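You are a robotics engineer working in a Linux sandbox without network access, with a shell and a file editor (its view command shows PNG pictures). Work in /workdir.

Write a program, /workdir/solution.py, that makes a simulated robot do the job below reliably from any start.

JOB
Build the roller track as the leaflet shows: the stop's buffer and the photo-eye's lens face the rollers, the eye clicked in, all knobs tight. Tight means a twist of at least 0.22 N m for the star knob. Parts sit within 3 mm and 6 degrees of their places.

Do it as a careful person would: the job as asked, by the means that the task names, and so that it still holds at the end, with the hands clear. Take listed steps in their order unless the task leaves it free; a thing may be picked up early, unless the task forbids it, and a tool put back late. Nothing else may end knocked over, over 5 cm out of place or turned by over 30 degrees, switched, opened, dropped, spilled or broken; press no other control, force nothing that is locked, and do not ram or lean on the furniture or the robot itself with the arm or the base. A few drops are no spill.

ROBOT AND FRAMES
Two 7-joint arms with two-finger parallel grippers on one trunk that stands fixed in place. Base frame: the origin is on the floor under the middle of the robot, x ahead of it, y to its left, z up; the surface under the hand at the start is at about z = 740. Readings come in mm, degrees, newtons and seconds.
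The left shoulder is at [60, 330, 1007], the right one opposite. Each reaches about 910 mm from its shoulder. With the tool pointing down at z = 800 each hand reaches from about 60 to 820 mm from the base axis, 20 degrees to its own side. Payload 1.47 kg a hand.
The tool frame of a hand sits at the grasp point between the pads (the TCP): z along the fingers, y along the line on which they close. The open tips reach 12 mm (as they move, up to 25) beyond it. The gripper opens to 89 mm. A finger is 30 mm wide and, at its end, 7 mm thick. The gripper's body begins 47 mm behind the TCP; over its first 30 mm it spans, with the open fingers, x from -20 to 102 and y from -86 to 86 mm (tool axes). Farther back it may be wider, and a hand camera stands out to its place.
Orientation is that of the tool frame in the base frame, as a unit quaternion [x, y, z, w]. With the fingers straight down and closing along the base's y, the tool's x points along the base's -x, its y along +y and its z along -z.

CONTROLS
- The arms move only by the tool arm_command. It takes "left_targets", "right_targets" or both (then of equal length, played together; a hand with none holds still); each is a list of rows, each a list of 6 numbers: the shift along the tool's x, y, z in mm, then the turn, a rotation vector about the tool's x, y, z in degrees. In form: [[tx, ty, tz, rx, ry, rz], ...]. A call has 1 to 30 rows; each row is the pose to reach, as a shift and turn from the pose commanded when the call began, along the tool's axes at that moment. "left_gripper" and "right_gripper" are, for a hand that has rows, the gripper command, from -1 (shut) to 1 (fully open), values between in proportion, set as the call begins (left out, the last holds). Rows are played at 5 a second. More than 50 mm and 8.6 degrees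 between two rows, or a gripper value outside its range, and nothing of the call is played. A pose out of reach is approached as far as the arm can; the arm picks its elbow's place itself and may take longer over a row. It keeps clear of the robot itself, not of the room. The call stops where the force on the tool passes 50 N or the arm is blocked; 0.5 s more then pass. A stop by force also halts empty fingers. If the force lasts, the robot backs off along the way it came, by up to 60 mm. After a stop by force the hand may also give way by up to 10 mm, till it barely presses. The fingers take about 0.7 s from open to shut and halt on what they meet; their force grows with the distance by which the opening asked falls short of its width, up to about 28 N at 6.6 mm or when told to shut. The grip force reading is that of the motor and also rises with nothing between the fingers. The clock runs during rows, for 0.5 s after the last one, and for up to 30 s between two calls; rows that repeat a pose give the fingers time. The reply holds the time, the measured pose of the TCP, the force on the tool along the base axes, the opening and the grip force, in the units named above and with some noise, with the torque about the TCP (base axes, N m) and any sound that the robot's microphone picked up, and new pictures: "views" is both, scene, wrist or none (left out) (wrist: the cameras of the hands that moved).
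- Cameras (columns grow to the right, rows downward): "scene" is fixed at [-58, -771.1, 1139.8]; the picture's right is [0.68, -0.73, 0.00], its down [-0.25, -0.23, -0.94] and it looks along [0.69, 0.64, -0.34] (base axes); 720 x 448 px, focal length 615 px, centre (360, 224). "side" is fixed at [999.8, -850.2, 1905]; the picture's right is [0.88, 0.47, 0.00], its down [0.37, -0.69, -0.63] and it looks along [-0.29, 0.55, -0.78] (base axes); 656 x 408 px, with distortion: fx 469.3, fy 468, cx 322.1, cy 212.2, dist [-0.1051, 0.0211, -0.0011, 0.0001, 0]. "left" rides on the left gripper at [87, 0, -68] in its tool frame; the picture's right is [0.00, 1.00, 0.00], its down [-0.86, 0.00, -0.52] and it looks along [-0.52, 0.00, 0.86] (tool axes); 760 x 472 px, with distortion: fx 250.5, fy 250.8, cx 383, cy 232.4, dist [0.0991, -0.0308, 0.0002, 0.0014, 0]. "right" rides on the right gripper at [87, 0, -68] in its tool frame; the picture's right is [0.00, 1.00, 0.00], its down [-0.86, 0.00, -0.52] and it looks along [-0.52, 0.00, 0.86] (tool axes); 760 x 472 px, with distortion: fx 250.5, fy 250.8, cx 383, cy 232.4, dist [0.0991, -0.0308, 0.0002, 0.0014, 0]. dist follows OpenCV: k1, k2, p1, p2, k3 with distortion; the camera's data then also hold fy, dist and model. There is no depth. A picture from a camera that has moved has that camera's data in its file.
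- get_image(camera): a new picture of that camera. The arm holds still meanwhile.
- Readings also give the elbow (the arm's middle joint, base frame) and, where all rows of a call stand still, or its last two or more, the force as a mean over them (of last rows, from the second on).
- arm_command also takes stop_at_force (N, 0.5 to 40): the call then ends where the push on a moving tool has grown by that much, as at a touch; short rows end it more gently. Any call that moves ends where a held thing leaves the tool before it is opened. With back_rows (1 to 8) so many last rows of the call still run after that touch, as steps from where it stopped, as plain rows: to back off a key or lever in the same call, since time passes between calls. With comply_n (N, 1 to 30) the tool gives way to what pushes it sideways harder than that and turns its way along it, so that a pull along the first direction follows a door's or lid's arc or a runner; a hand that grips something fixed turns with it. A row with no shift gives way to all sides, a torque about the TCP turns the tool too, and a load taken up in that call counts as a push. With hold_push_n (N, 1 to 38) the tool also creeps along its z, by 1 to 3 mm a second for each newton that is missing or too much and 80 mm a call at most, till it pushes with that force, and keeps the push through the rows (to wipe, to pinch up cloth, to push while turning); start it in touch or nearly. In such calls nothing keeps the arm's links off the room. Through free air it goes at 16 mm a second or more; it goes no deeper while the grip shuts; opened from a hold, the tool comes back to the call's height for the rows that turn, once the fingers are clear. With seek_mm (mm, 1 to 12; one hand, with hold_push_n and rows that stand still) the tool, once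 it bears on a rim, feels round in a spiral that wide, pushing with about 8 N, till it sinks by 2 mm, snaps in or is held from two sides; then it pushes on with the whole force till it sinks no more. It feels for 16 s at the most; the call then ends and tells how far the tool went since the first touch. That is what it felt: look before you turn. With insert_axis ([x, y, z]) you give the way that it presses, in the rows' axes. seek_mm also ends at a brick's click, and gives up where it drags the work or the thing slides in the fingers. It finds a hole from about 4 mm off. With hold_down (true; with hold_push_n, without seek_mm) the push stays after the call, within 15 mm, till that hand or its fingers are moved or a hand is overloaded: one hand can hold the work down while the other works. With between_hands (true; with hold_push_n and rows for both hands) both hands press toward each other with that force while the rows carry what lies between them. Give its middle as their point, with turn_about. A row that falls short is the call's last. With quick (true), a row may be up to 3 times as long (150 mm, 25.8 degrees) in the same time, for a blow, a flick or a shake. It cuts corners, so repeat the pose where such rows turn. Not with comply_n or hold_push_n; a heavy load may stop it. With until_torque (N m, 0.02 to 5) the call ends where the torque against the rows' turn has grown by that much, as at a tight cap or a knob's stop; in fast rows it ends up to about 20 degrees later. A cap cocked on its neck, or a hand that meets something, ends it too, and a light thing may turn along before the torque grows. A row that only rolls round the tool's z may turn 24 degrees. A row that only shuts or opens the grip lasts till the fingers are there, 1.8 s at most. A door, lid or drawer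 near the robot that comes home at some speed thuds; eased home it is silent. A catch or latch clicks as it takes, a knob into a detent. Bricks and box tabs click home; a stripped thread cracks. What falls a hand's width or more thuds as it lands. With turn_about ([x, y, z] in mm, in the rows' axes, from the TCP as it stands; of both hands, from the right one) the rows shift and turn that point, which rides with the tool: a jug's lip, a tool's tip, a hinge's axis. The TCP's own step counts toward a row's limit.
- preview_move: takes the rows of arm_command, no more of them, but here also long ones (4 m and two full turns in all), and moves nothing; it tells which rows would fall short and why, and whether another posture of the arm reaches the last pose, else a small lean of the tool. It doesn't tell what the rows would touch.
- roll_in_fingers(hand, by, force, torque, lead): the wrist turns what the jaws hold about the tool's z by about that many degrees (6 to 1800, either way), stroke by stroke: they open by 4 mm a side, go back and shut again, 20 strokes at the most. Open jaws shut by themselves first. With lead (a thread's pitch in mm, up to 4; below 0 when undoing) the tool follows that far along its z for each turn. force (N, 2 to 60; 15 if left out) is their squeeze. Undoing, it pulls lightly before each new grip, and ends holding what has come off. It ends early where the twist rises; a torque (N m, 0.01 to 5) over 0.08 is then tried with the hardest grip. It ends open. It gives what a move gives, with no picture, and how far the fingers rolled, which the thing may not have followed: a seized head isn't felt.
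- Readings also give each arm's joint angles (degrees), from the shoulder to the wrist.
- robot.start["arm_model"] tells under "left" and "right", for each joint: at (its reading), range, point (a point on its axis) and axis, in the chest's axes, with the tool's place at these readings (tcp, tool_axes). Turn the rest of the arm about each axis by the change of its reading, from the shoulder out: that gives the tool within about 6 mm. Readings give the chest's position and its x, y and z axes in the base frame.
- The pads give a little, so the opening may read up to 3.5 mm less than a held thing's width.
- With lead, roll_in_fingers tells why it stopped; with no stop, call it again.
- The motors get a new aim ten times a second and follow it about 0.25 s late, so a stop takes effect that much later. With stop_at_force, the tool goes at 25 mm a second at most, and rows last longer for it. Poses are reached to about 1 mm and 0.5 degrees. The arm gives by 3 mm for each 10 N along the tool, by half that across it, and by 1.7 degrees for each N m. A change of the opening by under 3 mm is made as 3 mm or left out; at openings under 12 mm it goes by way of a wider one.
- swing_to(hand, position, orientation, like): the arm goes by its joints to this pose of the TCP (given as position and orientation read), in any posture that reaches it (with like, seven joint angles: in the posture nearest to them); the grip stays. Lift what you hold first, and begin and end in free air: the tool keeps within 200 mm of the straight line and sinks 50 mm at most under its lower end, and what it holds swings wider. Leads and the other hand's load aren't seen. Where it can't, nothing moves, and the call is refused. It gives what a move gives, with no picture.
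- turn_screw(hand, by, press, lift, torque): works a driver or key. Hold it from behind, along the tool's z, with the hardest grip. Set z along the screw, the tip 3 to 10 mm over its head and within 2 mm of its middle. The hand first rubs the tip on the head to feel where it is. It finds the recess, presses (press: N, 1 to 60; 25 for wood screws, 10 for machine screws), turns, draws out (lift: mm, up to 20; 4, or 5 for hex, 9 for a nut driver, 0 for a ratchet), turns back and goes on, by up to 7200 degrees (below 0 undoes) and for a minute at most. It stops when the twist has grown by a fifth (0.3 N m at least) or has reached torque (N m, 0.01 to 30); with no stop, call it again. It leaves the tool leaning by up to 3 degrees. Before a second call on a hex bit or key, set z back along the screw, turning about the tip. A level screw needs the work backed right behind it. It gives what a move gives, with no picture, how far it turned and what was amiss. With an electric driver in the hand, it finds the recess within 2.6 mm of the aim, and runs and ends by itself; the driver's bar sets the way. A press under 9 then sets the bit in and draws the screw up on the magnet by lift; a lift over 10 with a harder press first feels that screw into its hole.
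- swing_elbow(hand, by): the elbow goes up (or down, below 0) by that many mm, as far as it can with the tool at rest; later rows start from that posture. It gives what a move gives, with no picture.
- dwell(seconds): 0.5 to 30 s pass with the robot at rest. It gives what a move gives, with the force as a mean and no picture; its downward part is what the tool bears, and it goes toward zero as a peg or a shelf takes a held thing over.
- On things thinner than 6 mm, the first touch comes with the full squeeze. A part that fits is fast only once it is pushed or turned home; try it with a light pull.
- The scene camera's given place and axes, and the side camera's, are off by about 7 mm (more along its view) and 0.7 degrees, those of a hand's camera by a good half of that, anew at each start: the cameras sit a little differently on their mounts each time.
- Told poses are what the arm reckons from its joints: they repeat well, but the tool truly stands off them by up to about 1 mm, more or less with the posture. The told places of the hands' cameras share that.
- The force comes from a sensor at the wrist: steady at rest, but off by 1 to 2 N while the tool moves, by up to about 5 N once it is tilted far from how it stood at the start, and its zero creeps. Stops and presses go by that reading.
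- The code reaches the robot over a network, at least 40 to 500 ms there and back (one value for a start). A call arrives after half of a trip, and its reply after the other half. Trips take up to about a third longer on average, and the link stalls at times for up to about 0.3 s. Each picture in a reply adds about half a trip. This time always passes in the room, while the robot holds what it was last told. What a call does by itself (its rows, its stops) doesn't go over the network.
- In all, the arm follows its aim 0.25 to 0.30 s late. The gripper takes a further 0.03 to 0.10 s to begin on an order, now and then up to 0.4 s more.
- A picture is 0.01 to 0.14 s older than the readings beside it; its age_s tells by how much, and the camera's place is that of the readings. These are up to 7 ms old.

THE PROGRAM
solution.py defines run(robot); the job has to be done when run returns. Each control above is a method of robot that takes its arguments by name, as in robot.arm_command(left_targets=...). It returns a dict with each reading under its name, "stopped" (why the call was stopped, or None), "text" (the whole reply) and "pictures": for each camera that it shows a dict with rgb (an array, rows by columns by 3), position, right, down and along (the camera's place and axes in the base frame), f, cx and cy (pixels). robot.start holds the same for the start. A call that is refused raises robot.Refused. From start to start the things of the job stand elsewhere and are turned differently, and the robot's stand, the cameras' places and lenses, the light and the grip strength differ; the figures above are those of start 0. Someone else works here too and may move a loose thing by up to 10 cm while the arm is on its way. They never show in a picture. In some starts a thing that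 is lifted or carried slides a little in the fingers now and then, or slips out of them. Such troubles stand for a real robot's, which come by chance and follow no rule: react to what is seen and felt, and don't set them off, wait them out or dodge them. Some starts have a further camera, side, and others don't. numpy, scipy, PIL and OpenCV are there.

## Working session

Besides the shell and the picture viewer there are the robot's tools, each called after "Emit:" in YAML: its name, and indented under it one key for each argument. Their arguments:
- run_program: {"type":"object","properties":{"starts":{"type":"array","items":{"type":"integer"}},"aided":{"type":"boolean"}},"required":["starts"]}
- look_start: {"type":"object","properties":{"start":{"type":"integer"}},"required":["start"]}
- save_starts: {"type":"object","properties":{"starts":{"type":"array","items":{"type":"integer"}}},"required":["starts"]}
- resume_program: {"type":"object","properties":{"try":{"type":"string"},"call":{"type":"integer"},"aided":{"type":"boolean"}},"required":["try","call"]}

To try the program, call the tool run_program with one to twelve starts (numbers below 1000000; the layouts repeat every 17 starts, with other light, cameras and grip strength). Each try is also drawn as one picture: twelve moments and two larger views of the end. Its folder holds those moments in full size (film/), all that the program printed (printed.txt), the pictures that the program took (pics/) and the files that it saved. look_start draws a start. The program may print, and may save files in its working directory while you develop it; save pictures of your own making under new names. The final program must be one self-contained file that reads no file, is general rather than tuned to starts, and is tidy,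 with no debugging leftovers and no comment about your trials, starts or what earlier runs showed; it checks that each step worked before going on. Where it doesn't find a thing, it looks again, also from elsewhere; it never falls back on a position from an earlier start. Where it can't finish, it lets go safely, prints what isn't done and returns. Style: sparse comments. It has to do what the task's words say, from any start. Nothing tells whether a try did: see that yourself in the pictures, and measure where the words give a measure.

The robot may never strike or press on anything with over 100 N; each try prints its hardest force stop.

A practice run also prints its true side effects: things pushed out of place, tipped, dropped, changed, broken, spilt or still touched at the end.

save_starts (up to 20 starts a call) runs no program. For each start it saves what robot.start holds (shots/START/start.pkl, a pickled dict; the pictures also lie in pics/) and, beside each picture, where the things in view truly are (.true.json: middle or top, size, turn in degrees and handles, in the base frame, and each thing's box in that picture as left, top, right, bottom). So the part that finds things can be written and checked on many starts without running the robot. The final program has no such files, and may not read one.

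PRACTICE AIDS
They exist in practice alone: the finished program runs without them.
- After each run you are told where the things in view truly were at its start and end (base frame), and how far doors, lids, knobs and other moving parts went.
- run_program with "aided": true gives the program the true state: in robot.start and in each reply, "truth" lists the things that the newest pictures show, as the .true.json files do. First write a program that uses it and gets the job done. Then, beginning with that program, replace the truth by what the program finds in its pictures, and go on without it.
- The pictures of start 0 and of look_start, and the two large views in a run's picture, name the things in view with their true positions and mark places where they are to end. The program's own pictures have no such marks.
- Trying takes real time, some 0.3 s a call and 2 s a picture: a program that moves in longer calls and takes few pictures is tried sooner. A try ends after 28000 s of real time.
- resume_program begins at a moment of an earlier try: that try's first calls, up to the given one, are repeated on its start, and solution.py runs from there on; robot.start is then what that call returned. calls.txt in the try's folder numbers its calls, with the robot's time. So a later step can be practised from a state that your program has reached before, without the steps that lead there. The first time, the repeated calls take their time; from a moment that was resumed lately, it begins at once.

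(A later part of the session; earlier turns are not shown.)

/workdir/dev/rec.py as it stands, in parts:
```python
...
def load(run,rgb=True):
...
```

```bash
cd /workdir; cat src/c_vision.py src/e_plan.py
```

```text
# ---------------------------------------------------------------- pictures

CAMERA_PLACE = np.array([87.0, 0.0, -68.0])
COLOURS = {
    "bench": lambda g, b, light: (np.abs(g) < 0.08) & (np.abs(b) < 0.05),
    "blue": lambda g, b, light: b > 0.28,
    "red": lambda g, b, light: (g < -0.7) & (b > -0.14),
    "yellow": lambda g, b, light: (g > -0.55) & (b < -0.5),
    "orange": lambda g, b, light: (g < -0.48) & (b < -0.1) & (light - g > 0.8),
    "wood": lambda g, b, light: (g < -0.36) & (g > -0.85) & (b < -0.05) & (b > -0.6),
    "grey": lambda g, b, light: (g > -0.42) & (b > -0.03) & (b < 0.28) & (b - 0.5 * g > 0.075),
    "pale": lambda g, b, light: (g > -0.42) & (g < -0.12) & (np.abs(b - 0.05) < 0.18) & (light > 0.12),
    "dark": lambda g, b, light: (g > -0.42) & (b > 0) & (b < 0.28) & (b - 0.5 * g > 0.11) & (light < 0.4),
}


def paint(canvas, points, value):
    cv2.fillConvexPoly(canvas, cv2.convexHull(np.round(points * 4).astype(np.int32)), value, shift=2)


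def grown(image, radius):
    return cv2.dilate(image, cv2.getStructuringElement(cv2.MORPH_ELLIPSE, (2 * radius + 1,) * 2))


def sample(image, points, method=cv2.INTER_NEAREST):
    points = np.atleast_3d(points.T).T.astype(np.float32)
    return cv2.remap(image, points[..., 0], points[..., 1], method)


class View:
    """One picture of a hand camera, freed of its distortion."""

    def __init__(self, arm, picture):
        self.arm, self.tool, self.width = arm, arm.pose, arm.width
        self.told = shift(apply(arm.pose, CAMERA_PLACE))
        self.told[:3, :3] = np.c_[picture["right"], picture["down"], picture["along"]]
        f, cx, cy = picture["f"], picture["cx"], picture["cy"]
        lens = np.array([[f, 0, cx], [0, picture.get("fy", f), cy], [0, 0, 1]])
        self.lens = np.array([[1.06 * f, 0, cx], [0, 1.06 * f, cy], [0, 0, 1]])
        rows, columns = picture["rgb"].shape[:2]
        us, vs = cv2.initUndistortRectifyMap(lens, np.array(picture.get("dist", np.zeros(5))), None,
                                             self.lens, (columns, rows), cv2.CV_32F)
        self.rgb = cv2.remap(picture["rgb"], us, vs, cv2.INTER_CUBIC)
        self.inside = (us > 2) & (us < columns - 3) & (vs > 2) & (vs < rows - 3)
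        self.inside[[0, 1, -2, -1]] = self.inside[:, [0, 1, -2, -1]] = False
        self.place(10)
        self.tones, self.masks = self.against_bench(), {}

    def place(self, margin=4):
        """Takes over the arm's camera calibration and masks out the hand."""
        self.pose = self.told @ self.arm.mount
        hand = self.silhouette(hand_shape(self.width), self.tool)
        self.open = (self.inside & (grown(hand, margin) == 0)).astype(np.uint8)

    def against_bench(self):
        """Greenness, blueness and brightness of each pixel, compared with the bench top."""
        red, green, blue = cv2.split(np.log(cv2.GaussianBlur(self.rgb.astype(np.float32), (0, 0), 0.8) + 4))
        tones = np.stack([green - red, blue - green, np.maximum(np.maximum(red, green), blue)], axis=-1)
        bench = (tones[..., 0] > 0.17) & (np.abs(tones[..., 1] + 0.04) < 0.1) & (self.open > 0)
        if bench.sum() > 5000:
            self.arm.bench_tone = np.median(tones[bench], axis=0)
        return (tones - self.arm.bench_tone).astype(np.float16)

    def coloured(self, colour):
        if colour not in self.masks:
            self.masks[colour] = COLOURS[colour](*np.moveaxis(self.tones.astype(np.float32), -1, 0)).astype(np.uint8)
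        return self.masks[colour]

    def project(self, points):
        local = (points - self.pose[:3, 3]) @ self.pose[:3, :3]
        return (local / np.maximum(local[..., 2:], 1)) @ self.lens[:2].T

    def sees(self, points):
        return sample(self.open, self.project(points))[0] > 0

    def silhouette(self, shape, pose):
        canvas = np.zeros(self.inside.shape, np.uint8)
        for solid in shape.solids:
            points = apply(pose, solid)
            points = points[(points - self.pose[:3, 3]) @ self.pose[:3, 2] > 8]
            if len(points) > 2:
                paint(canvas, self.project(points), 1)
        return canvas

    def visible_edges(self, body, others):
        eye = self.pose[:3, 3]
        own_eye = apply(inv(body.pose), eye)
        points, tangents = body.kind.shape.outline(own_eye)
        shown = self.sees(apply(body.pose, points))
        shown[shown] = ~body.kind.shape.hides(points[shown], own_eye, -0.3)
        points, tangents = apply(body.pose, points[shown]), tangents[shown] @ body.pose[:3, :3].T
        across = np.cross(unit(points - eye), tangents)
        shown = norm(across) > 0.35
        for other in others:
            if other is not body and shown.any():
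                back = inv(other.pose)
                shown[shown] = ~other.kind.shape.hides(apply(back, points[shown]), apply(back, eye), 1.2)
        return points[shown], tangents[shown], unit(across[shown])

    def match(self, body, others, reach):
        """Model edge points, their pixel gradients, and the offset and strength of the nearest image edge."""
        points, tangents, across = self.visible_edges(body, others)
        if not len(points):
            return points, across, np.zeros(0), np.zeros(0)
        pixels = self.project(points)
        along = unit(self.project(points + 0.1 * tangents) - pixels)
        normal = along[:, ::-1] * [-1, 1]
        gradient = across * dot(self.project(points + 0.1 * across) - pixels, normal)[:, None] * 10
        steps = np.arange(-reach - 1.5, reach + 1.6, 0.5)
        line = pixels[:, None] + steps[:, None] * normal[:, None]
        profile = sum(sample(self.rgb, line + k * along[:, None], cv2.INTER_LINEAR).astype(np.float32)
                      for k in (-1, 0, 1)) / 3
        edge = norm(profile[:, 2:] - profile[:, :-2])
        peak = (edge[:, 1:-1] >= edge[:, 2:]) & (edge[:, 1:-1] >= edge[:, :-2])
        merit = np.sqrt(edge[:, 1:-1]) * peak * np.exp(-0.5 * (steps[2:-2] / (0.6 * reach)) ** 2)
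        if reach > 4:
            own = sample(self.coloured(body.kind.colour), line).astype(np.float32)
            merit *= 0.4 + np.abs(cv2.Sobel(cv2.blur(own, (5, 1)), -1, 1, 0, ksize=1))[:, 2:-2] * 2.5
        best = merit.argmax(1)
        before, top, after = (edge[np.arange(len(best)), best + k] for k in range(3))
        offset = steps[2:-2][best] + 0.25 * (before - after) / np.minimum(before - 2 * top + after, -1e-3)
        return points, gradient, np.clip(offset, -reach, reach), np.clip((top - 4) / 8, 0, 1) * (merit.max(1) > 0)


def motion_columns(points, gradient, centre, axes):
    return np.c_[gradient @ axes, np.radians(np.cross(points - centre, gradient)) @ axes]


def robust_step(jacobian, offset, weight, sigma, so_far, reach):
    step = np.zeros(len(sigma))
    for _ in range(6):
        w = 0.5 * weight / (1 + ((offset - jacobian @ step) / (0.25 * reach)) ** 2)
        step = np.linalg.solve(jacobian.T @ (jacobian * w[:, None]) + np.diag(1 / sigma ** 2),
                               jacobian.T @ (w * offset) - so_far / sigma ** 2)
    return step


def fit(body, views, others, sigma, reaches=(6, 4, 2.5, 2), axes=np.eye(3)):
    """Moves the body onto the image edges; gives the share of its edge points found there."""
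    so_far, score = np.zeros(6), 0.0
    for reach in reaches:
        points, gradient, offset, weight = map(np.concatenate, zip(*[v.match(body, others, reach) for v in views]))
        if len(points) < 12:
            return 0.0
        centre = body.middle()
        jacobian = motion_columns(points, gradient, centre, axes)
        trust = min(1.0, 40 * len(views) / len(points))
        step = robust_step(jacobian, offset, trust * weight, np.array(sigma, float), so_far, reach)
        so_far += step
        body.pose = shift(axes @ step[:3]) @ about(centre, turn(axes @ step[3:])) @ body.pose
        score = np.mean(weight * np.exp(-0.5 * (offset - jacobian @ step) ** 2))
    return score


def levelled(pose):
    return shift(pose[:2, 3], BENCH) @ turn(Z * bearing(pose[:, 0]))


def calibrate(frame, views, others, reaches):
    """Finds the frame and the true mounting of the cameras together."""
    arms = list(dict.fromkeys(view.arm for view in views))
    frame.pose = levelled(frame.pose)
    first = 6 + 6 * len(arms)
    sigma = np.r_[20, 20, 0.05, 0.005, 0.005, 5, np.tile([8, 8, 8, 0.7, 0.7, 0.7], len(arms)), [0.4] * 3 * len(views)]
    total = np.zeros(len(sigma))
    for reach in reaches:
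        rows = []
        for i, view in enumerate(views):
            points, gradient, offset, weight = view.match(frame, others, reach)
            jacobian, column = np.zeros((len(points), len(sigma))), 6 + 6 * arms.index(view.arm)
            jacobian[:, :6] = motion_columns(points, gradient, frame.pose[:3, 3], np.eye(3))
            jacobian[:, column:column + 6] = -motion_columns(points, gradient, view.pose[:3, 3], view.pose[:3, :3])
            jacobian[:, first + 3 * i:first + 3 * i + 3] = -gradient
            rows.append((jacobian, offset, weight))
        jacobian, offset, weight = map(np.concatenate, zip(*rows))
        step = robust_step(jacobian, offset, weight, sigma, total, reach)
        total += step
        frame.pose = shift(step[:3]) @ about(frame.pose[:3, 3], turn(step[3:6])) @ frame.pose
        for arm, change in zip(arms, step[6:first].reshape(-1, 6)):
            arm.mount = arm.mount @ shift(change[:3]) @ turn(change[3:])
        for view, slack in zip(views, total[first:].reshape(-1, 3)):
            view.pose = shift(slack) @ view.told @ view.arm.mount
    log("calibrated", total[6:first], np.std(total[first:].reshape(-1, 3), 0))  # dev
    for view in views:
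        view.place()
    return np.mean(weight * np.exp(-0.5 * (offset - jacobian @ step) ** 2))


# ---------------------------------------------------------------- finding things

WORK_AREA = (np.array([210.0, -720.0]), np.array([1110.0, 720.0]))
CELL = 3.0


def plan_view(views, masks, area, height):
    """From +1 where the views show the mask at that height to -1 where they show something else."""
    xs, ys = np.meshgrid(*[np.arange(low, high, CELL) for low, high in zip(*area)])
    points = np.stack([xs, ys, np.full(xs.shape, height)], axis=-1)
    total, weights = np.zeros(xs.shape), np.full(xs.shape, 0.02)
    for view, mask in zip(views, masks):
        ray = unit(points - view.pose[:3, 3])
        value = sample(mask, view.project(points), cv2.INTER_LINEAR)
        weight = ray[..., 2] ** 2 * (ray @ view.pose[:3, 2] > 0.2)
        total += weight * value
        weights += weight * np.abs(value)
    return (total / weights).astype(np.float32)


def stencil(kind, pose, height):
    """+1 spread over the part's section at that height and -1 over a band around it."""
    half = int(norm(apply(pose, kind.cloud)[:, :2]).max() / CELL) + 5
    inside = np.zeros((2 * half + 1,) * 2, np.uint8)
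    for solid in kind.shape.solids:
        points = apply(pose, solid)
        if points[:, 2].min() < height < points[:, 2].max():
            paint(inside, points[:, :2] / CELL + half, 1)
    band = grown(inside, 3) - grown(inside, 1)
    return (inside / max(inside.sum(), 1) - band / max(band.sum(), 1)).astype(np.float32)


def hunches(kind, rest, views, masks, area, most):
    """Placings of the resting part at which the colours suggest it."""
    points = apply(rest, kind.cloud)
    low = points[:, 2].min()
    levels = [low + share * (kind.height or np.ptp(points[:, 2])) for share in (0.25, 0.88)]
    plans = [plan_view(views, masks, area, level) for level in levels]
    upright = kind.axis is not None and abs(rest[2, :3] @ kind.axis) > 0.99
    step = np.clip(400 / np.ptp(points[:, :2], axis=0).max(), 2, 15)
    yaws = [0] if upright else np.arange(*(kind.yaws if rest[2, 2] > 0.8 else (0, 360)), step)
    best, best_yaw = np.full(plans[0].shape, -1.0, np.float32), np.zeros(plans[0].shape)
    for yaw in yaws:
        response = sum(cv2.filter2D(plan, -1, stencil(kind, turn(Z * yaw) @ rest, level),
                                    borderType=cv2.BORDER_CONSTANT) for plan, level in zip(plans, levels)) / 4
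        best_yaw[response > best] = yaw
        best = np.maximum(best, response)
    rows, columns = np.nonzero((best == grown(best, 5)) & (best > 0.22))
    return [(best[r, c], shift(area[0] + CELL * np.array([c, r]), 0) @ turn(Z * best_yaw[r, c]))
            for r, c in sorted(zip(rows, columns), key=lambda cell: -best[cell])[:most]]


def nearest_views(views, point, count=4):
    seeing = [view for view in views if view.sees(point + 12 * np.array([X, Y, -X, -Y])).sum() > 1]
    return sorted(seeing, key=lambda view: norm(view.pose[:3, 3] - point))[:count]


def resting_slack(kind=None):
    return [8, 8, 3, 1.5, 1.5, 8] if kind in (STEEL, RUBBER) else [8, 8, 0.2, 0.1, 0.1, 10]


def colour_masks(kind, views, known):
    """+1 for the part's colour, -1 for others, and 0 where the hand or a known thing is."""
    masks = []
    for view in views:
        free = view.open.copy()
        for body in known:
            if body.kind is not RACK:
                free[view.silhouette(body.kind.shape, body.pose) > 0] = 0
        masks.append(np.where(view.coloured(kind.colour), 1, -1).astype(np.float32) * free)
    return masks


def find(kind, views, known, wanted, area=WORK_AREA, rests=None):
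    """The most likely bodies of a kind among what the known ones leave unexplained."""
    masks, candidates = colour_masks(kind, views, known), []
    large = kind in (FRAME, LEAFLET, RACK)
    for rest in kind.rests if rests is None else rests:
        for hunch, place in hunches(kind, rest, views, masks, area, 1 if large else wanted + 2):
            near = views if large else nearest_views(views, apply(place @ rest, kind.middle))
            for guess in kind.guesses if near else ():
                body = Body(kind, place @ guess @ rest)
                score = fit(body, near, known, resting_slack(kind), (20, 12, 6, 3) if large else (8, 5, 3, 2))
                log("   ?", kind.name, body.middle(), "hunch", hunch, "fit", score)  # dev
                if score > 0.42 and score + hunch > 0.85:
                    candidates.append((score + 0.5 * hunch, body))
    found = []
    for _, body in sorted(candidates, key=lambda c: -c[0]):
        if len(found) < wanted and not any(overlap(body, other) for other in known + found):
            found.append(body)
    return found


def refit(body, views, others, sigma, axes=np.eye(3), reaches=(10, 6, 4, 2.5, 2)):
    """As fit, but a round part keeps its spin."""
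    kind, start, middle, trials = body.kind, body.pose, body.middle(), []
    for guess in kind.guesses if kind is KNOB else [np.eye(4)]:
        body.pose = start @ guess
        trials.append((fit(body, views, others, sigma, reaches, axes), body.pose))
    score, body.pose = max(trials, key=lambda trial: trial[0])
    if kind.axis is not None:
        tilt = tilt_between(start[:3, :3] @ kind.axis, body.pose[:3, :3] @ kind.axis)
        body.pose = shift(body.middle() - middle) @ about(middle, turn(tilt)) @ start
    return score


def bench_outline(views):
    plan = plan_view(views, [(view.coloured("bench") * 2.0 - 1).astype(np.float32) * view.open for view in views],
                     WORK_AREA, BENCH)
    rows, columns = np.nonzero(cv2.erode((plan > 0.5).astype(np.uint8), np.ones((7, 7))))
    return cv2.convexHull(np.float32(WORK_AREA[0] + CELL * np.c_[columns, rows]))[:, 0]


def overlap(a, b):
    local = apply(inv(b.pose), a.middle())
    return any(np.all((local > solid.min(0) - 4) & (local < solid.max(0) + 4)) for solid in b.kind.shape.solids)


def orient_eye(eye, views, others):
    """Turns the eye's model so that its lens and dark lamp lie where they are seen; tells if that is sure."""
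    marks = (((0, -15, 33.7), (0, -15, 12.3), -Y, (3, 0, 4), 1.0), ((0, -5.5, 46), (0, 10.5, 46), Z, (0.8, 0.8, 0), 0.7))
    options = []
    for twin in spins(Z, 180, (0, 180)):
        pose, support = eye.pose @ about(EYE.middle, twin), []
        for (spot, plain, normal, size, dark), view in product(marks, views):
            patch = np.array(list(product((-1, 0, 1), repeat=3))) * size
            points = apply(pose, np.vstack([spot + patch, plain + patch]))
            camera = view.pose[:3, 3]
            facing = unit(camera - points[13]) @ pose[:3, :3] @ normal
            hidden = any(b.kind.shape.hides(apply(inv(b.pose), points), apply(inv(b.pose), camera), 1).any()
                         for b in others if b is not eye)
            sharp = facing * max(size) ** 0.5 * 250 / norm(camera - points[13])
            if sharp > 0.55 and view.sees(points).all() and not hidden:
                green = sample(view.rgb, view.project(points), cv2.INTER_LINEAR)[0, :, 1] + 4.0
                contrast = np.log(green[27:].mean() / green[:27].mean()) / dark
                support.append(min(sharp, 1.5) * (np.clip(contrast, -0.5, 1) - 0.35))
        options.append((sum(support), pose))
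    options.sort(key=lambda option: -option[0])
    log("  eye support", np.array([o[0] for o in options]))  # dev
    eye.pose = options[0][1]
    return options[0][0] > 0.3 and options[0][0] - options[1][0] > 0.4


# ---------------------------------------------------------------- room to move

GRID, GRID_CORNER, GRID_SHAPE = 2.0, np.array([0.0, -900.0]), (900, 650)
HAND_BOXES = (((-24, -52, -100), (24, 52, -46)), ((-38, -54, -150), (38, 54, -100)), ((-48, -48, -290), (48, 48, -150)),
              ((-63, -20, -133), (-30, 20, -88)), ((30, -7, -140), (90, 7, -90)), ((70, -17, -104), (112, 17, -62)))
FINGER_STEPS = ((15, 7, 0, 11), (15, 12.5, 11, 38), (14, 21, 38, 50), (14, 33, 50, 62), (8, 50, 62, 95))
LEAST_PLAY, HOVER, REGRASP_COST = 3.5, 60.0, 7.0

Move = namedtuple("Move", "cost body arm grasp source target final")


def skin(low, high, step):
    axes = [np.linspace(a, b, int((abs(b - a) - 0.1) / step) + 2) for a, b in zip(low, high)]
    points = np.array(list(product(*axes)))
    return points[((points == low) | (points == high)).any(1)]


@lru_cache(None)
def hand_points(width, play):
    """Points on the fingers, open by that much on each side of the width, and on the rest of the hand."""
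    tip, inner = tip_length(width), width / 2
    steps = [skin((-half, side * inner, tip - high), (half, side * (inner + play + thick), tip - low), 7.6 + low / 7)
             for half, thick, low, high in FINGER_STEPS for side in (-1, 1)]
    return np.vstack(steps[:4]), np.vstack(steps[4:] + [skin(*box, 17 if box[0][2] > -200 else 32) for box in HAND_BOXES])


class Relief:
    """The heights of the things on the bench, widened by 0, 2, 6 and 12 mm."""

    def __init__(self, bodies):
        self.heights = np.zeros(GRID_SHAPE, np.float32)
        solids = [apply(body.pose, solid) for body in bodies for solid in body.kind.shape.solids]
        for solid in sorted(solids, key=lambda points: points[:, 2].max()):
            paint(self.heights, (solid[:, :2] - GRID_CORNER) / GRID, float(solid[:, 2].max() - BENCH))
        self.layers = cv2.merge([grown(self.heights, radius) for radius in (0, 1, 3, 6)])

    def gaps(self, poses, points):
        """For each pose and widening, the least height of the points over the things."""
        gaps = [np.zeros((0, 4))]
        for first in range(0, len(poses), 300):
            rows = np.float32(shift(-GRID_CORNER, -BENCH) @ poses[first:first + 300])
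            x, y, z = (rows[:, i] @ np.float32(np.c_[points, np.ones(len(points))].T) for i in range(3))
            under = cv2.remap(self.layers, x / GRID, y / GRID, cv2.INTER_NEAREST)
            gaps.append(np.stack([(z - under[..., i]).min(1) for i in range(4)], axis=1))
        return np.vstack(gaps)

    def crowding(self, tools, width, play=LEAST_PLAY):
        """How tight it is for the hand at these poses; infinite where it would touch something."""
        fingers, bulk = (self.gaps(tools, points) for points in hand_points(width, play))
        cost = (fingers < [3, 1.5, 1.5, 1.5]) @ [1, 5, 1.5, 0.3] + (bulk < [0, 0, 3, 10]) @ [0, 0, 6, 1.5]
        return np.where((fingers[:, 0] > 1.5) & (bulk[:, 1] > 2), cost, np.inf)


def grasp_options(arms, kind, pose, relief, rise, most=12):
    """For each arm and grasp of the part at this pose: the cost, and the twin of the pose to use."""
    tools = pose @ kind.twins @ kind.grasps[:, None]
    steep = tools[..., 2, 2] < -0.48
    costs = np.full((len(arms),) + steep.shape, np.inf)
    for arm, cost in zip(arms, costs):
        strain = np.maximum(arm.strain(tools[steep]), arm.strain(raised(tools[steep], rise)))
        cost[steep] = strain + (tools[steep][:, 2, 1] / 0.3) ** 2
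        cost[cost > np.sort(cost, axis=1)[:, :most][:, -1:]] = np.inf
    for width in np.unique(kind.widths):
        chosen = np.isfinite(costs).any(0) & (kind.widths == width)[:, None]
        costs[:, chosen] += relief.crowding(tools[chosen], width)
    return costs.min(2).ravel(), costs.argmin(2).ravel()


def free_places(arms, kind, rests, relief, outline):
    """Poses in which the part can be put down on the bench for a new grasp."""
    blocked = np.ones(GRID_SHAPE, np.uint8)
    paint(blocked, (outline - GRID_CORNER) / GRID, 0)
    from_edge = cv2.distanceTransform(1 - blocked, cv2.DIST_L2, 3) * GRID
    room = cv2.distanceTransform((relief.heights == 0).astype(np.uint8), cv2.DIST_L2, 3) * GRID
    spots = np.array(list(product(range(280, 780, 15), range(-540, 541, 15))), float)
    distances = np.array([norm(spots - arm.shoulder[:2]) for arm in arms])
    merit = (np.minimum(sample(room, (spots - GRID_CORNER) / GRID)[0], 80)
             - 0.15 * np.clip(distances.max(0) - 620, 0, 250) - 0.4 * np.maximum(distances.min(0) - 600, 0))
    spots, places = spots[np.argsort(-merit)], []
    for rest in rests:
        upright = kind.axis is not None and abs(rest[2, :3] @ kind.axis) > 0.99
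        for yaw in [0] if upright else range(0, 360, 45):
            footprint = apply(turn(Z * yaw) @ rest, kind.cloud)[:, :2]
            cells = (spots[:, None] + footprint - GRID_CORNER) / GRID
            free = spots[(sample(room, cells).min(1) > 14) & (sample(from_edge, cells).min(1) > 12)]
            for _ in range(16 if upright else 8):
                if len(free):
                    places.append(shift(free[0], 0) @ turn(Z * yaw) @ rest)
                    free = free[norm(free - free[0]) > 75]
    return places


def plan_move(arms, body, goal, relief, places=(), later=None, skew=0):
    """The first move of the cheapest way to the goal, with new grasps at the given places.

    With the relief of a later time, the part is only put aside for then. With a skew, the
    closing fingers turn it by that angle."""
    kind, count = body.kind, len(body.kind.grasps)
    handling = np.tile(kind.costs, len(arms)) + REGRASP_COST
    skewed = about(body.middle(), turn(Z * skew)) @ body.pose
    start, start_twins = grasp_options(arms, kind, skewed, relief, HOVER)
    ends = [grasp_options(arms, kind, goal, later or relief, kind.entry + 12)]
    ends += [grasp_options(arms, kind, place, later or relief, HOVER, 4) for place in places]
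    costs, twins = map(np.array, zip(*ends))
    to_go = np.r_[0, np.full(len(places), np.inf)]
    for _ in range(3):
        to_go[1:] = (costs[1:] + handling + (costs + to_go[:, None]).min(0)).min(1)
    totals = start + handling + costs + to_go[:, None]
    totals[0] += np.inf if later or skew else 0
    end, choice = np.unravel_index(totals.argmin(), totals.shape)
    return Move(totals[end, choice], body, arms[choice // count], choice % count,
                inv(body.pose) @ skewed @ kind.twins[start_twins[choice]],
                [goal, *places][end] @ kind.twins[twins[end, choice]], end == 0)
```

```bash
cd /workdir; cat dev/head.py dev/tail.py dev/build.py dev/off.py dev/rec.py; ls runs runs/010_start71; grep -v '   ? \|have\|route\|  stop ' runs/010_start71/log.txt | cut -c1-170 | tail -90
```

```text
import numpy as np
np.set_printoptions(precision=2, suppress=True, linewidth=220)
LOG = []
def log(*a):
    s = ' '.join(f'{x:.2f}' if isinstance(x, (float, np.floating)) else str(x) for x in a)
    for f in LOG: f(s)
JOB = []
def state_of(j):
    return dict(bodies=[(b.kind.name, b.pose, b.seat, b.oriented) for b in j.bodies], outline=j.outline, step=getattr(j, 'step', None), working=j.working and j.working.name,
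                arms=[{k: (j.bodies.index(v) if k == 'load' and v in j.bodies else None if k == 'load' else v) for k, v in vars(a).items() if k not in ('robot', 'reply')} for a in j.arms])
def restore(j, st):
    KN = {k.name: k for k in (FRAME, RACK, LEAFLET) + PARTS}
    j.bodies = []
    for n, P, seat, o in st['bodies']:
        b = Body(KN[n], P); b.seat, b.oriented = seat, o; j.bodies.append(b)
    j.frame = j.bodies[0] if j.bodies else None; j.outline = st['outline']
    for a, d in zip(j.arms, st['arms']):
        vars(a).update(d); a.load = None if d['load'] is None else j.bodies[d['load']]
    j.working = {a.name: a for a in j.arms}.get(st['working'])
def snapshot(tag):
    import pickle
    if JOB and hasattr(JOB[0].arms[0].robot, 'n'):
        with open('state.pkl', 'ab') as f: pickle.dump((JOB[0].arms[0].robot.n, tag, state_of(JOB[0])), f)
def states(run):
    import pickle
    out = []
    with open(run + '/state.pkl', 'rb') as f:
        while True:
            try: out.append(pickle.load(f))
            except Exception: return out
def resume(j):
    import os
    if j.arms[0].robot.start.get('time', 0) < 1: return None
    here = np.array(j.arms[0].robot.start['left_position'] + j.arms[0].robot.start['right_position'])
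    for line in open('/workdir/dev/resume.txt'):
        run, n = line.split()
        st = [s for k, t, s in states('/workdir/runs/' + run) if k == int(n) and t == 'step'][0]
        if np.abs(np.r_[st['arms'][0]['pose'][:3, 3], st['arms'][1]['pose'][:3, 3]] - here).max() < 3:
            restore(j, st); return st['step']




import pickle as _pk, time as _tm, traceback as _tb
class _Rec:
    def __init__(s, robot):
        s.r = robot; s.Refused = robot.Refused; s.start = dict(_pk.load(open('/workdir/shots/0/start.pkl', 'rb')), **robot.start); s.n = 0; s.t = robot.start.get('time', 0)
        s.f = open('rec.pkl', 'wb'); s.dump('start', {}, robot.start)
    def dump(s, name, kw, r):
        if isinstance(r, dict):
            r = dict(r); r['pictures'] = {k: dict(v, rgb=cv2.imencode('.png', v['rgb'])[1] if name == 'start' and 0 else None) for k, v in (r.get('pictures') or {}).items()}
        _pk.dump((s.n, name, kw, r), s.f); s.f.flush()
    def __getattr__(s, name):
        def call(**kw):
            s.n += 1
            try: r = getattr(s.r, name)(**kw)
            except s.Refused as e:
                s.dump(name, kw, str(e)); raise
            s.t = r.get('time', s.t); s.dump(name, kw, r); return r
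        return call
_run = run
def run(robot):
    cv2.setNumThreads(1)
    rec = _Rec(robot); f = open('log.txt', 'w')
    LOG[:] = [lambda s: (f.write(f'[{rec.n} {rec.t:.0f}] {s}\n'), f.flush())]
    try: _run(rec)
    except Exception:
        log(_tb.format_exc()); print(_tb.format_exc()[-700:])
    log('end cpu', _tm.process_time())
import sys,glob,re
mode=sys.argv[1]; extra=sys.argv[2:]
src=''.join(open(f).read() for f in sorted(glob.glob('/workdir/src/*.py')))
if mode=='final':
    src='\n'.join(l for l in src.split('\n') if not l.endswith('# dev'))
    src=src.replace(' as refusal:',':').replace(' as setback:',':').replace('          self.survey()','        self.survey()')
    open('/workdir/solution.py','w').write(src.rstrip()+'\n')
else:
    src=open('/workdir/dev/head.py').read()+src+''.join(open(f).read() for f in extra)
    open('/workdir/dev/sol.py','w').write(src)
    if mode=='dev': open('/workdir/solution.py','w').write(src+open('/workdir/dev/tail.py').read())
from rec import *
import sol
from sol import *
cv2.setNumThreads(1)
def views_of(run,toldcam=False):
    R=load(run)
    class Rb: start=R[0][3]
    arms={n:Arm(Rb,n) for n in('left','right')}; V=[]
    for n,name,kw,r in R[1:]:
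        if not isinstance(r,dict): continue
        if 'left_position' in r:
            for a in arms.values(): a.read(r)
        for cam,p in r['pictures'].items():
            if cam in arms:
                v=View(arms[cam],p); v.n=n; V.append(v)
                if toldcam: v.told[:3,3]=p['position']; v.place()
    return arms,V,R[0][3].get('truth')
def draw(v,bodies,z=1,others=None,mask=True):
    im=cv2.resize(v.rgb[...,::-1],None,fx=z,fy=z,interpolation=cv2.INTER_CUBIC)
    if mask:
        c,_=cv2.findContours(cv2.resize(v.open,None,fx=z,fy=z,interpolation=0),cv2.RETR_LIST,cv2.CHAIN_APPROX_NONE); cv2.drawContours(im,c,-1,(0,255,255),1)
    for b in bodies:
        P=v.visible_edges(b,bodies if others is None else others)[0]
        for x,y in (v.project(P)+.5)*z-.5: im[int(round(y)):int(round(y))+1+(z>1),int(round(x)):int(round(x))+1+(z>1)]=(255,0,255) if 'rubber' in getattr(b.kind,'name','') or 'eye' in getattr(b.kind,'name','') else (0,0,255)
    return im
import pickle,cv2,glob,os,numpy as np
def load(run,rgb=True):
    out=[]; f=open(f'{run}/rec.pkl','rb'); files={}
    for p in sorted(glob.glob(f'{run}/pics/*.png'),key=lambda p:int(os.path.basename(p).split('_')[0])): files.setdefault(p.split('_')[-1][:-4],[]).append(p)
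    while True:
        try: n,name,kw,r=pickle.load(f)
        except Exception: break
        if isinstance(r,dict):
            for k,v in r['pictures'].items():
                v['file']=files[k].pop(0) if files.get(k) else None
                if rgb and v['file']: v['rgb']=np.ascontiguousarray(cv2.imread(v['file'])[...,::-1])
        out.append((n,name,kw,r))
    return out
def mont(ims,path='/workdir/v/a.png',cols=2,scale=1):
    ims=list(ims)
    while len(ims)%cols: ims.append(np.zeros_like(ims[0]))
    o=np.vstack([np.hstack(ims[j:j+cols]) for j in range(0,len(ims),cols)])
    cv2.imwrite(path,cv2.resize(o,None,fx=scale,fy=scale,interpolation=cv2.INTER_AREA if scale<1 else cv2.INTER_CUBIC))
runs:
002_start0
003_start0
004_start0
005_start18
005_start19
005_start20
005_start21
005_start24
005_start30
006_start34
006_start36
006_start37
006_start44
006_start47
006_start48
006_start49
006_start50
007_start0
008_start51
008_start53
009_start0
010_start68
010_start70
010_start71

runs/010_start71:
calls.txt
film
film.png
log.txt
pics
printed.txt
rec.pkl
solution.py
state.pkl
[362 837]   knob 233.19 37.50 [-1.19 -1.43  0.6 ] [ 0.04 -0.34 -0.14]
[364 842]   turned 115.39 37.50 [ 2.  -0.3  3.5] [-0.1   0.25  0.02]
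[368 850]   knob 348.58 38.00 [-5.33 -1.81  0.86] [ 0.07 -0.28 -0.11]
[370 855]   turned 117.56 38.00 [-1.6  1.6  2. ] [ 0.    0.26 -0.02]
[374 863]   knob 466.14 37.30 [1.51 0.47 0.3 ] [ 0.   -0.34 -0.17]
[376 868]   turned 117.73 37.30 [-0.6 -1.5  2.3] [-0.3   0.22 -0.01]
[380 876]   knob 583.87 38.00 [3.09 0.9  0.24] [ 0.06 -0.23 -0.23]
[382 881]   turned 117.35 38.00 [-2.8 -1.   1.6] [-0.12  0.21 -0.02]
[386 889]   knob 701.22 36.80 [0.73 0.28 0.21] [ 0.09 -0.32 -0.16]
[388 894]   turned 117.68 36.80 [-1.3 -0.5  2.6] [-0.28  0.39 -0.01]
[392 902]   knob 818.90 38.00 [-0.22 -1.04  0.53] [ 0.02 -0.28 -0.12]
[394 907]   turned 117.85 38.00 [-1.6  0.4  2.1] [-0.26  0.37  0.  ]
[398 915]   knob 936.75 37.30 [-1.09 -0.38  0.35] [ 0.07 -0.25 -0.1 ]
[400 920]   turned 115.33 37.30 [ 5.3 -1.1  3.7] [ 0.09  0.1  -0.02]
[404 928]   knob 1052.08 38.00 [-3.46  0.3   0.42] [ 0.06 -0.27 -0.14]
[406 933]   turned 115.57 38.00 [1.8 1.1 3. ] [ 0.06  0.22 -0.03]
[410 940]   knob 1167.65 37.50 [-2.25 -0.61  0.24] [ 0.09 -0.29 -0.13]
[412 945]   turned 117.91 37.50 [2.9 2.5 3.2] [ 0.03  0.29 -0.01]
[416 953]   knob 1285.56 37.30 [-0.65 -0.08  0.38] [ 0.01 -0.28 -0.15]
[418 958]   turned 118.39 37.30 [1.6 1.3 2.3] [-0.19  0.27 -0.01]
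[422 966]   knob 1403.94 38.00 [-1.22 -0.46  0.17] [ 0.06 -0.25 -0.12]
[424 971]   turned 117.89 37.50 [-1.   0.4  2.5] [-0.24  0.26  0.  ]
[428 979]   knob 1521.83 37.30 [-1.47 -0.57  0.35] [ 0.07 -0.23 -0.11]
[430 984]   turned 117.67 37.30 [-1.8 -0.8  3.2] [-0.17  0.26 -0.05]
[434 993]   knob 1639.50 38.00 [-1.41 -0.39  0.19] [ 0.08 -0.23 -0.11]
[436 998]   turned 118.01 38.00 [-1.6 -0.6  3.8] [-0.26  0.45 -0.02]
[440 1006]   knob 1757.51 37.30 [-1.43 -0.48  0.3 ] [ 0.1  -0.27 -0.12]
[442 1011]   turned 118.34 37.30 [-1.5  0.6  2.8] [-0.34  0.34 -0.04]
[446 1018]   knob 1875.85 38.00 [-6.14 -1.75  0.59] [ 0.08 -0.3  -0.08]
[448 1023]   turned 117.98 38.00 [-2.1  0.9  1.7] [-0.24  0.38 -0.02]
[452 1031]   knob 1993.83 37.30 [-1.38 -0.38  0.48] [ 0.05 -0.25 -0.1 ]
[454 1036]   turned 115.51 37.30 [ 0.2 -0.9  2.5] [ 0.15  0.05 -0.06]
[458 1044]   knob 2109.34 37.50 [-1.99 -0.37  0.29] [ 0.05 -0.27 -0.11]
[460 1048]   turned 73.71 37.30 [ 0.1 -0.1  2. ] [-0.15  0.12 -0.21]
[461 1049]   tight after 6.06
[462 1050] move star knob [-110.   -90.   119.2] right cost 7.00 from [ 622.52 -394.57  753.83] to [583.08 122.6  859.2 ] lean 8.00
[464 1054]   seen star knob 0.71 [0.09 0.17 0.  ] [-0.  0. -0.]
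[467 1060]   gripped 36.80 [0.04 0.4  0.54] [ 0.39 -0.32  0.73]
[470 1068]   load scores 0.53 0.80 [ 0.79 -0.16 -1.2 ] [-0.26 -1.05  0.  ]
[470 1068]   load 0.80 [-0.39  0.32  1.17] [ 0.25 -1.11  0.04]
[470 1068]   frame 0.74 [-0.1  -0.63 -0.17] [ 0.   -0.    0.06]
[471 1069]   above [40.79  6.64 28.  ] [-0.68  1.01 -3.83]
[472 1070]   lowered (0, 0) left 26.80 of 5.80 [40.59  6.64 26.8 ] [-0.1 -0.5  0.3] [ 0.06 -0.01 -0.01]
[475 1073]   load scores 0.59 0.55 [2.16 0.35 0.93] [  1.26 -10.93  -0.01]
[475 1073]   load 0.59 [0.13 0.21 0.1 ] [ 0.01 -0.62 -0.  ]
[475 1073]   frame 0.78 [-0.13  0.26 -0.15] [-0.   -0.    0.01]
[476 1074]   above [38.46  6.9  27.32] [-0.34  1.17 -3.91]
[477 1075]   lowered (0, 0) left 26.02 of 5.80 [38.46  6.8  26.02] [-0.3 -0.5  0.5] [ 0.06 -0.02 -0.01]
[480 1079]   load scores 0.54 0.50 [2.14 0.01 0.86] [  1.03 -10.61  -0.  ]
[480 1079]   load 0.54 [ 0.07  0.41 -0.  ] [ 0.01 -0.44 -0.  ]
[480 1079]   frame 0.77 [ 0.04 -0.34 -0.16] [-0.   -0.   -0.04]
[481 1080]   above [36.49  7.14 26.57] [-0.68  1.6  -3.87]
[482 1081]   lowered (0.9, 0) left 24.57 of 5.80 [34.48  7.41 24.57] [-0.3 -0.2  0.4] [ 0.02 -0.03 -0.01]
[485 1085]   load scores 0.54 0.53 [1.36 0.08 1.61] [  1.14 -10.59   0.  ]
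[485 1085]   load 0.54 [-0.27  0.21 -0.08] [-0.01  0.02 -0.  ]
[485 1085]   frame 0.76 [ 0.41  0.04 -0.13] [ 0.   -0.    0.04]
[486 1086]   above [35.58  7.05 27.08] [-0.43  1.17 -3.3 ]
[487 1087]   lowered (-0.9, 0) left 25.08 of 5.80 [33.88  7.12 25.08] [-0.5 -0.3  0.2] [ 0.04 -0.07 -0.01]
[490 1090]   load scores 0.56 0.47 [0.98 0.08 2.31] [  0.93 -11.07  -0.  ]
[490 1090]   load 0.56 [-0.21  0.21 -0.01] [-0.   -0.19 -0.  ]
[490 1090]   frame 0.77 [-0.21 -0.05 -0.14] [ 0.   -0.   -0.01]
[491 1092]   above [33.03  6.42 28.06] [-0.28  0.91 -3.25]
[492 1093]   lowered (0, 0.9) left 25.16 of 5.80 [31.22  6.89 25.16] [-0.1 -0.5  0.3] [ 0.06 -0.01  0.  ]
[495 1096]   load scores 0.49 0.47 [ 0.74 -0.16  2.4 ] [  0.74 -11.08  -0.  ]
[495 1096]   load 0.49 [-0.    0.42 -0.05] [-0.01 -0.28 -0.  ]
[495 1096]   frame 0.76 [-0.05  0.25 -0.12] [ 0.   -0.    0.02]
[496 1097]   above [31.28  7.82 26.82] [-0.04  1.29 -3.33]
[497 1099]   lowered (0, -0.9) left 24.62 of 5.80 [29.37  8.09 24.62] [-0.3 -0.3  0.5] [ 0.03 -0.03  0.01]
[500 1102]   load scores 0.47 0.47 [-0.08 -0.27  2.64] [ 0.3  -9.37  0.  ]
[500 1102]   load 0.47 [ 0.04  0.41 -0.  ] [-0.   -0.09 -0.  ]
[500 1102]   frame 0.75 [ 0.29 -0.18 -0.14] [-0.   -0.    0.01]
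[501 1103]   above [27.63  5.21 27.24] [ 0.14  0.94 -2.88]
[502 1104]   lowered (1.3, 1.3) left 24.94 of 5.80 [26.13  5.68 24.94] [-0.4 -0.4  0.3] [ 0.05 -0.04  0.  ]
[505 1108]   load scores 0.40 0.38 [-0.34 -0.14  3.12] [ 0.67 -7.94  0.  ]
[505 1108]   load 0.40 [0.4  0.41 0.33] [-0.    0.09  0.  ]
[505 1108]   frame 0.76 [-0.42 -0.13 -0.15] [-0.   -0.    0.01]
[506 1109]   above [28.73  8.7  26.7 ] [ 0.48  0.49 -2.85]
[507 1110]   lowered (-1.3, -1.3) left 24.50 of 5.80 [27.64  8.48 24.5 ] [-0.3 -0.6  0.3] [ 0.07 -0.02  0.01]
[510 1114]   load scores 0.37 0.41 [ 1.54 -0.18  2.33] [ 0.83 -9.74 -0.  ]
[510 1114]   load 0.41 [0.25 0.41 0.09] [ 0.   -0.04 -0.  ]
[510 1114]   frame 0.76 [ 0.1   0.14 -0.11] [-0.   -0.    0.01]
[511 1115]   above [24.72  8.24 26.63] [ 0.38  0.37 -2.77]
[512 1116]   lowered (1.3, -1.3) left 24.13 of 5.80 [23.01  8.31 24.13] [-0.3 -0.6  0.3] [ 0.08 -0.03  0.02]
[515 1119]   load scores 0.38 0.39 [ 1.4  -0.08  2.57] [ 1.11 -9.33 -0.  ]
[515 1119]   load 0.39 [0.13 0.41 0.02] [-0.01 -0.24 -0.  ]
[515 1119]   frame 0.76 [ 0.07 -0.12 -0.13] [-0.   -0.   -0.01]
[516 1120]   above [26.47  5.99 26.67] [ 0.49  0.15 -2.72]
[517 1121]   lowered (-1.3, 1.3) left 25.77 of 5.80 [25.86  7.08 25.77] [-0.6 -0.5  0.4] [ 0.06 -0.08 -0.01]
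[518 1123] SETBACK the star knob does not go in
[519 1127] end cpu 58.15
```

```bash
cd /workdir; grep '^\[4\(6[6-9]\|7[0-7]\) ' runs/010_start71/log.txt | cut -c1-220; cd dev; python3 -c "
from rec import *
R=load('/workdir/runs/010_start71',rgb=False)
for n,name,kw,r in R[468:473]:
    print(n,name,{k:(v if 'targets' not in k else (len(v),v[-1])) for k,v in kw.items()}); print(r['text'][:1300]); print()
" | cut -c1-700
```

```text
[467 1060]   gripped 36.80 [0.04 0.4  0.54] [ 0.39 -0.32  0.73]
[468 1061]   route right [581.57 121.14 913.98] inward 0 height 925 gap 10.96 21
[470 1068]   load scores 0.53 0.80 [ 0.79 -0.16 -1.2 ] [-0.26 -1.05  0.  ]
[470 1068]   load 0.80 [-0.39  0.32  1.17] [ 0.25 -1.11  0.04]
[470 1068]   frame 0.74 [-0.1  -0.63 -0.17] [ 0.   -0.    0.06]
[471 1069]   above [40.79  6.64 28.  ] [-0.68  1.01 -3.83]
[472 1070]   lowered (0, 0) left 26.80 of 5.80 [40.59  6.64 26.8 ] [-0.1 -0.5  0.3] [ 0.06 -0.01 -0.01]
[473 1071]   route right [580.35 121.29 915.17] inward 0 height 925 gap 9.70 6
[475 1073]   load scores 0.59 0.55 [2.16 0.35 0.93] [  1.26 -10.93  -0.01]
[475 1073]   load 0.59 [0.13 0.21 0.1 ] [ 0.01 -0.62 -0.  ]
[475 1073]   frame 0.78 [-0.13  0.26 -0.15] [-0.   -0.    0.01]
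[476 1074]   above [38.46  6.9  27.32] [-0.34  1.17 -3.91]
[477 1075]   lowered (0, 0) left 26.02 of 5.80 [38.46  6.8  26.02] [-0.3 -0.5  0.5] [ 0.06 -0.02 -0.01]
468 arm_command {'right_gripper': -1.0, 'right_targets': (2, [2.091, 0.004, -14.854, 0.0, 0.0, -0.0])}
time: 1060.9
left_position: [368.5, 398.1, 1001.3]
left_orientation: [0.992, 0.001, 0.13, 0.0]
left_force: [0.3, -0.2, -0.8]
left_wrist_torque: [0.03, 0.02, 0.0]
left_gripper_width: 46.7
left_grip_force: 0.0
left_joint angles: [-26.2, -45.4, 9.3, 152.3, 13.3, 59.1, -24.1]
left_elbow: [-91.1, 246.2, 1249.9]
right_position: [619.9, -394.4, 792.6]
right_orientation: [0.997, -0.016, 0.07, 0.002]
right_force: [0.3, -0.3, 0.2]
right_wrist_torque: [0.03, 0.06, -0.01]
right_gripper_width: 36.8
right_grip_force: 27.5
right_joint angles: [109.7, -82.2, -91.9, 108.0, -88.3, 79.7, 39.7]
right_elbow: [207.0, -586.0, 1044.9]
right joints allow a turn about the tool's z of: [130.0, -210.0]
chest position: [-0.1, 0.0, 1007.0]
chest axes: [[1.0, 0.0, 0.0], [0.0, 1.0, 0.0], [0.0, 0.0, 1.0]]

469 arm_command {'right_gripper': -1.0, 'right_targets': (22, [-37.639, -513.751, -128.438, 6.418, -0.004, -45.408])}
time: 1066.0
left_position: [368.6, 398.0, 1001.3]
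left_orientation: [0.992, 0.001, 0.13, 0.0]
left_force: [0.4, -0.1, -1.2]
left_wrist_torque: [0.02, 0.02, -0.01]
left_gripper_width: 46.7
left_grip_force: 0.1
left_joint angles: [-26.2, -45.4, 9.3, 152.3, 13.3, 59.1, -24.1]
left_elbow: [-91.1, 246.2, 1249.9]
right_position: [586.0, 78.8, 925.6]
right_orientation: [0.937, 0.343, 0.066, -0.023]
right_force: [-0.2, -0.3, 0.2]
right_wrist_torque: [0.04, -0.01, 0.0]
right_gripper_width: 36.8
right_grip_force: 27.7
right_joint angles: [175.0, -71.6, -89.1, 72.7, -76.4, 89.3, 28.4]
right_elbow: [340.9, -301.8, 1101.0]
right hand out of reach, approached as far as the arm can: row 18 (row 18: joint 1 at its end (1 is at the shoulder); short by 5.0 mm and 0.0 degrees)
right joints allow a turn about the tool's z of: [140.0, -200.0]
chest position: [-0.1, 0.0, 1007.0]
chest axes: [[1.0, 0.0, 0.0], [0.0, 1.0, 0.0], [0.0, 0.0, 1.0]]

470 arm_command {'views': 'wrist', 'right_gripper': -1.0, 'right_targets': (1, [0.0, 0.0, 0.0, 0.0, -0.0, 0.0])}
time: 1067.8
left_position: [368.5, 398.1, 1001.3]
left_orientation: [0.992, 0.001, 0.13, 0.0]
left_force: [0.4, -0.2, -0.9]
left_mean force: [0.19, -0.16, -1.05]
left_wrist_torque: [0.02, 0.03, 0.0]
left_gripper_width: 46.7
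left_grip_force: 0.0
left_joint angles: [-26.2, -45.4, 9.3, 152.3, 13.3, 59.1, -24.1]
left_elbow: [-91.1, 246.2, 1249.9]
right_position: [585.5, 79.4, 925.2]
right_orientation: [0.937, 0.343, 0.065, -0.023]
right_force: [-0.1, -0.3, 0.2]
right_mean force: [-0.16, -0.33, 0.31]
right_wrist_torque: [0.03, 0.0, 0.0]
right_gripper_width: 36.8
right_grip_force: 27.4
right_joint angles: [175.2, -71.6, -89.1, 72.6, -76.5, 89.3, 28.5]
right_elbow: [340.9, -301.0, 1100.1]
right joints allow a turn about the tool's z of: [140.0, -200.0]
chest position: [-0.1, 0.0, 1007.0]
chest axes: [[1.0, 0.0, 0.0], [0.0, 1.0, 0.0], [0.0, 0.0, 1.0]]

471 arm_command {'right_gripper': -1.0, 'right_targets': (5, [20.627, -35.74, 19.373, 0.419, 1.166, -3.805])}
time: 1069.0
left_position: [368.5, 398.1, 1001.4]
left_orientation: [0.992, 0.001, 0.13, 0.0]
left_force: [0.2, 0.0, -1.3]
left_wrist_torque: [0.0, -0.01, -0.01]
left_gripper_width: 46.7
left_grip_force: 0.2
left_joint angles: [-26.2, -45.4, 9.3, 152.3, 13.3, 59.1, -24.1]
left_elbow: [-91.1, 246.2, 1249.9]
right_position: [586.3, 80.4, 925.2]
right_orientation: [0.937, 0.343, 0.065, -0.023]
right_force: [-0.2, -0.4, 0.3]
right_wrist_torque: [0.05, -0.01, -0.01]
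right_gripper_width: 36.8
right_grip_force: 27.5
right_joint angles: [175.5, -71.6, -89.3, 72.1, -76.5, 89.3, 28.4]
right_elbow: [341.1, -298.9, 1100.0]
right hand out of reach, approached as far as the arm can: row 1 (row 1: joint 1 at its end (1 is at the shoulder); short by 11.0 mm and 1.0 degrees)
right joints allow a turn about the tool's z of: [140.0, -200.0]
chest position: [-0.1, 0.0, 1007.0]
chest axes: [[1.0, 0.0, 0.0], [0.0, 1.0, 0.0], [0.0, 0.0, 1.0]]

472 arm_command {'stop_at_force': 6, 'right_gripper': -1.0, 'right_targets': (17, [17.251, -35.119, 34.645, 0.398, 1.219, -3.807])}
time: 1069.9
left_position: [368.5, 398.1, 1001.3]
left_orientation: [0.992, 0.001, 0.13, 0.0]
left_force: [0.3, -0.2, -1.0]
left_wrist_torque: [0.04, 0.01, -0.01]
left_gripper_width: 46.7
left_grip_force: 0.0
left_joint angles: [-26.2, -45.4, 9.3, 152.3, 13.3, 59.1, -24.1]
left_elbow: [-91.1, 246.2, 1249.9]
right_position: [586.3, 80.6, 924.0]
right_orientation: [0.937, 0.343, 0.065, -0.023]
right_force: [-0.1, -0.5, 0.3]
right_wrist_torque: [0.06, -0.01, -0.01]
right_gripper_width: 36.8
right_grip_force: 27.8
right_joint angles: [175.4, -71.7, -89.3, 72.3, -76.5, 89.2, 28.4]
right_elbow: [340.9, -300.2, 1100.0]
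right hand out of reach, approached as far as the arm can: row 1 (row 1: joint 1 at its end (1 is at the shoulder); short by 3.0 mm and 0.0 degrees)
right joints allow a turn about the tool's z of: [140.0, -200.0]
chest position: [-0.1, 0.0, 1007.0]
chest axes: [[1.0, 0.0, 0.0], [0.0, 1.0, 0.0], [0.0, 0.0, 1.0]]
```

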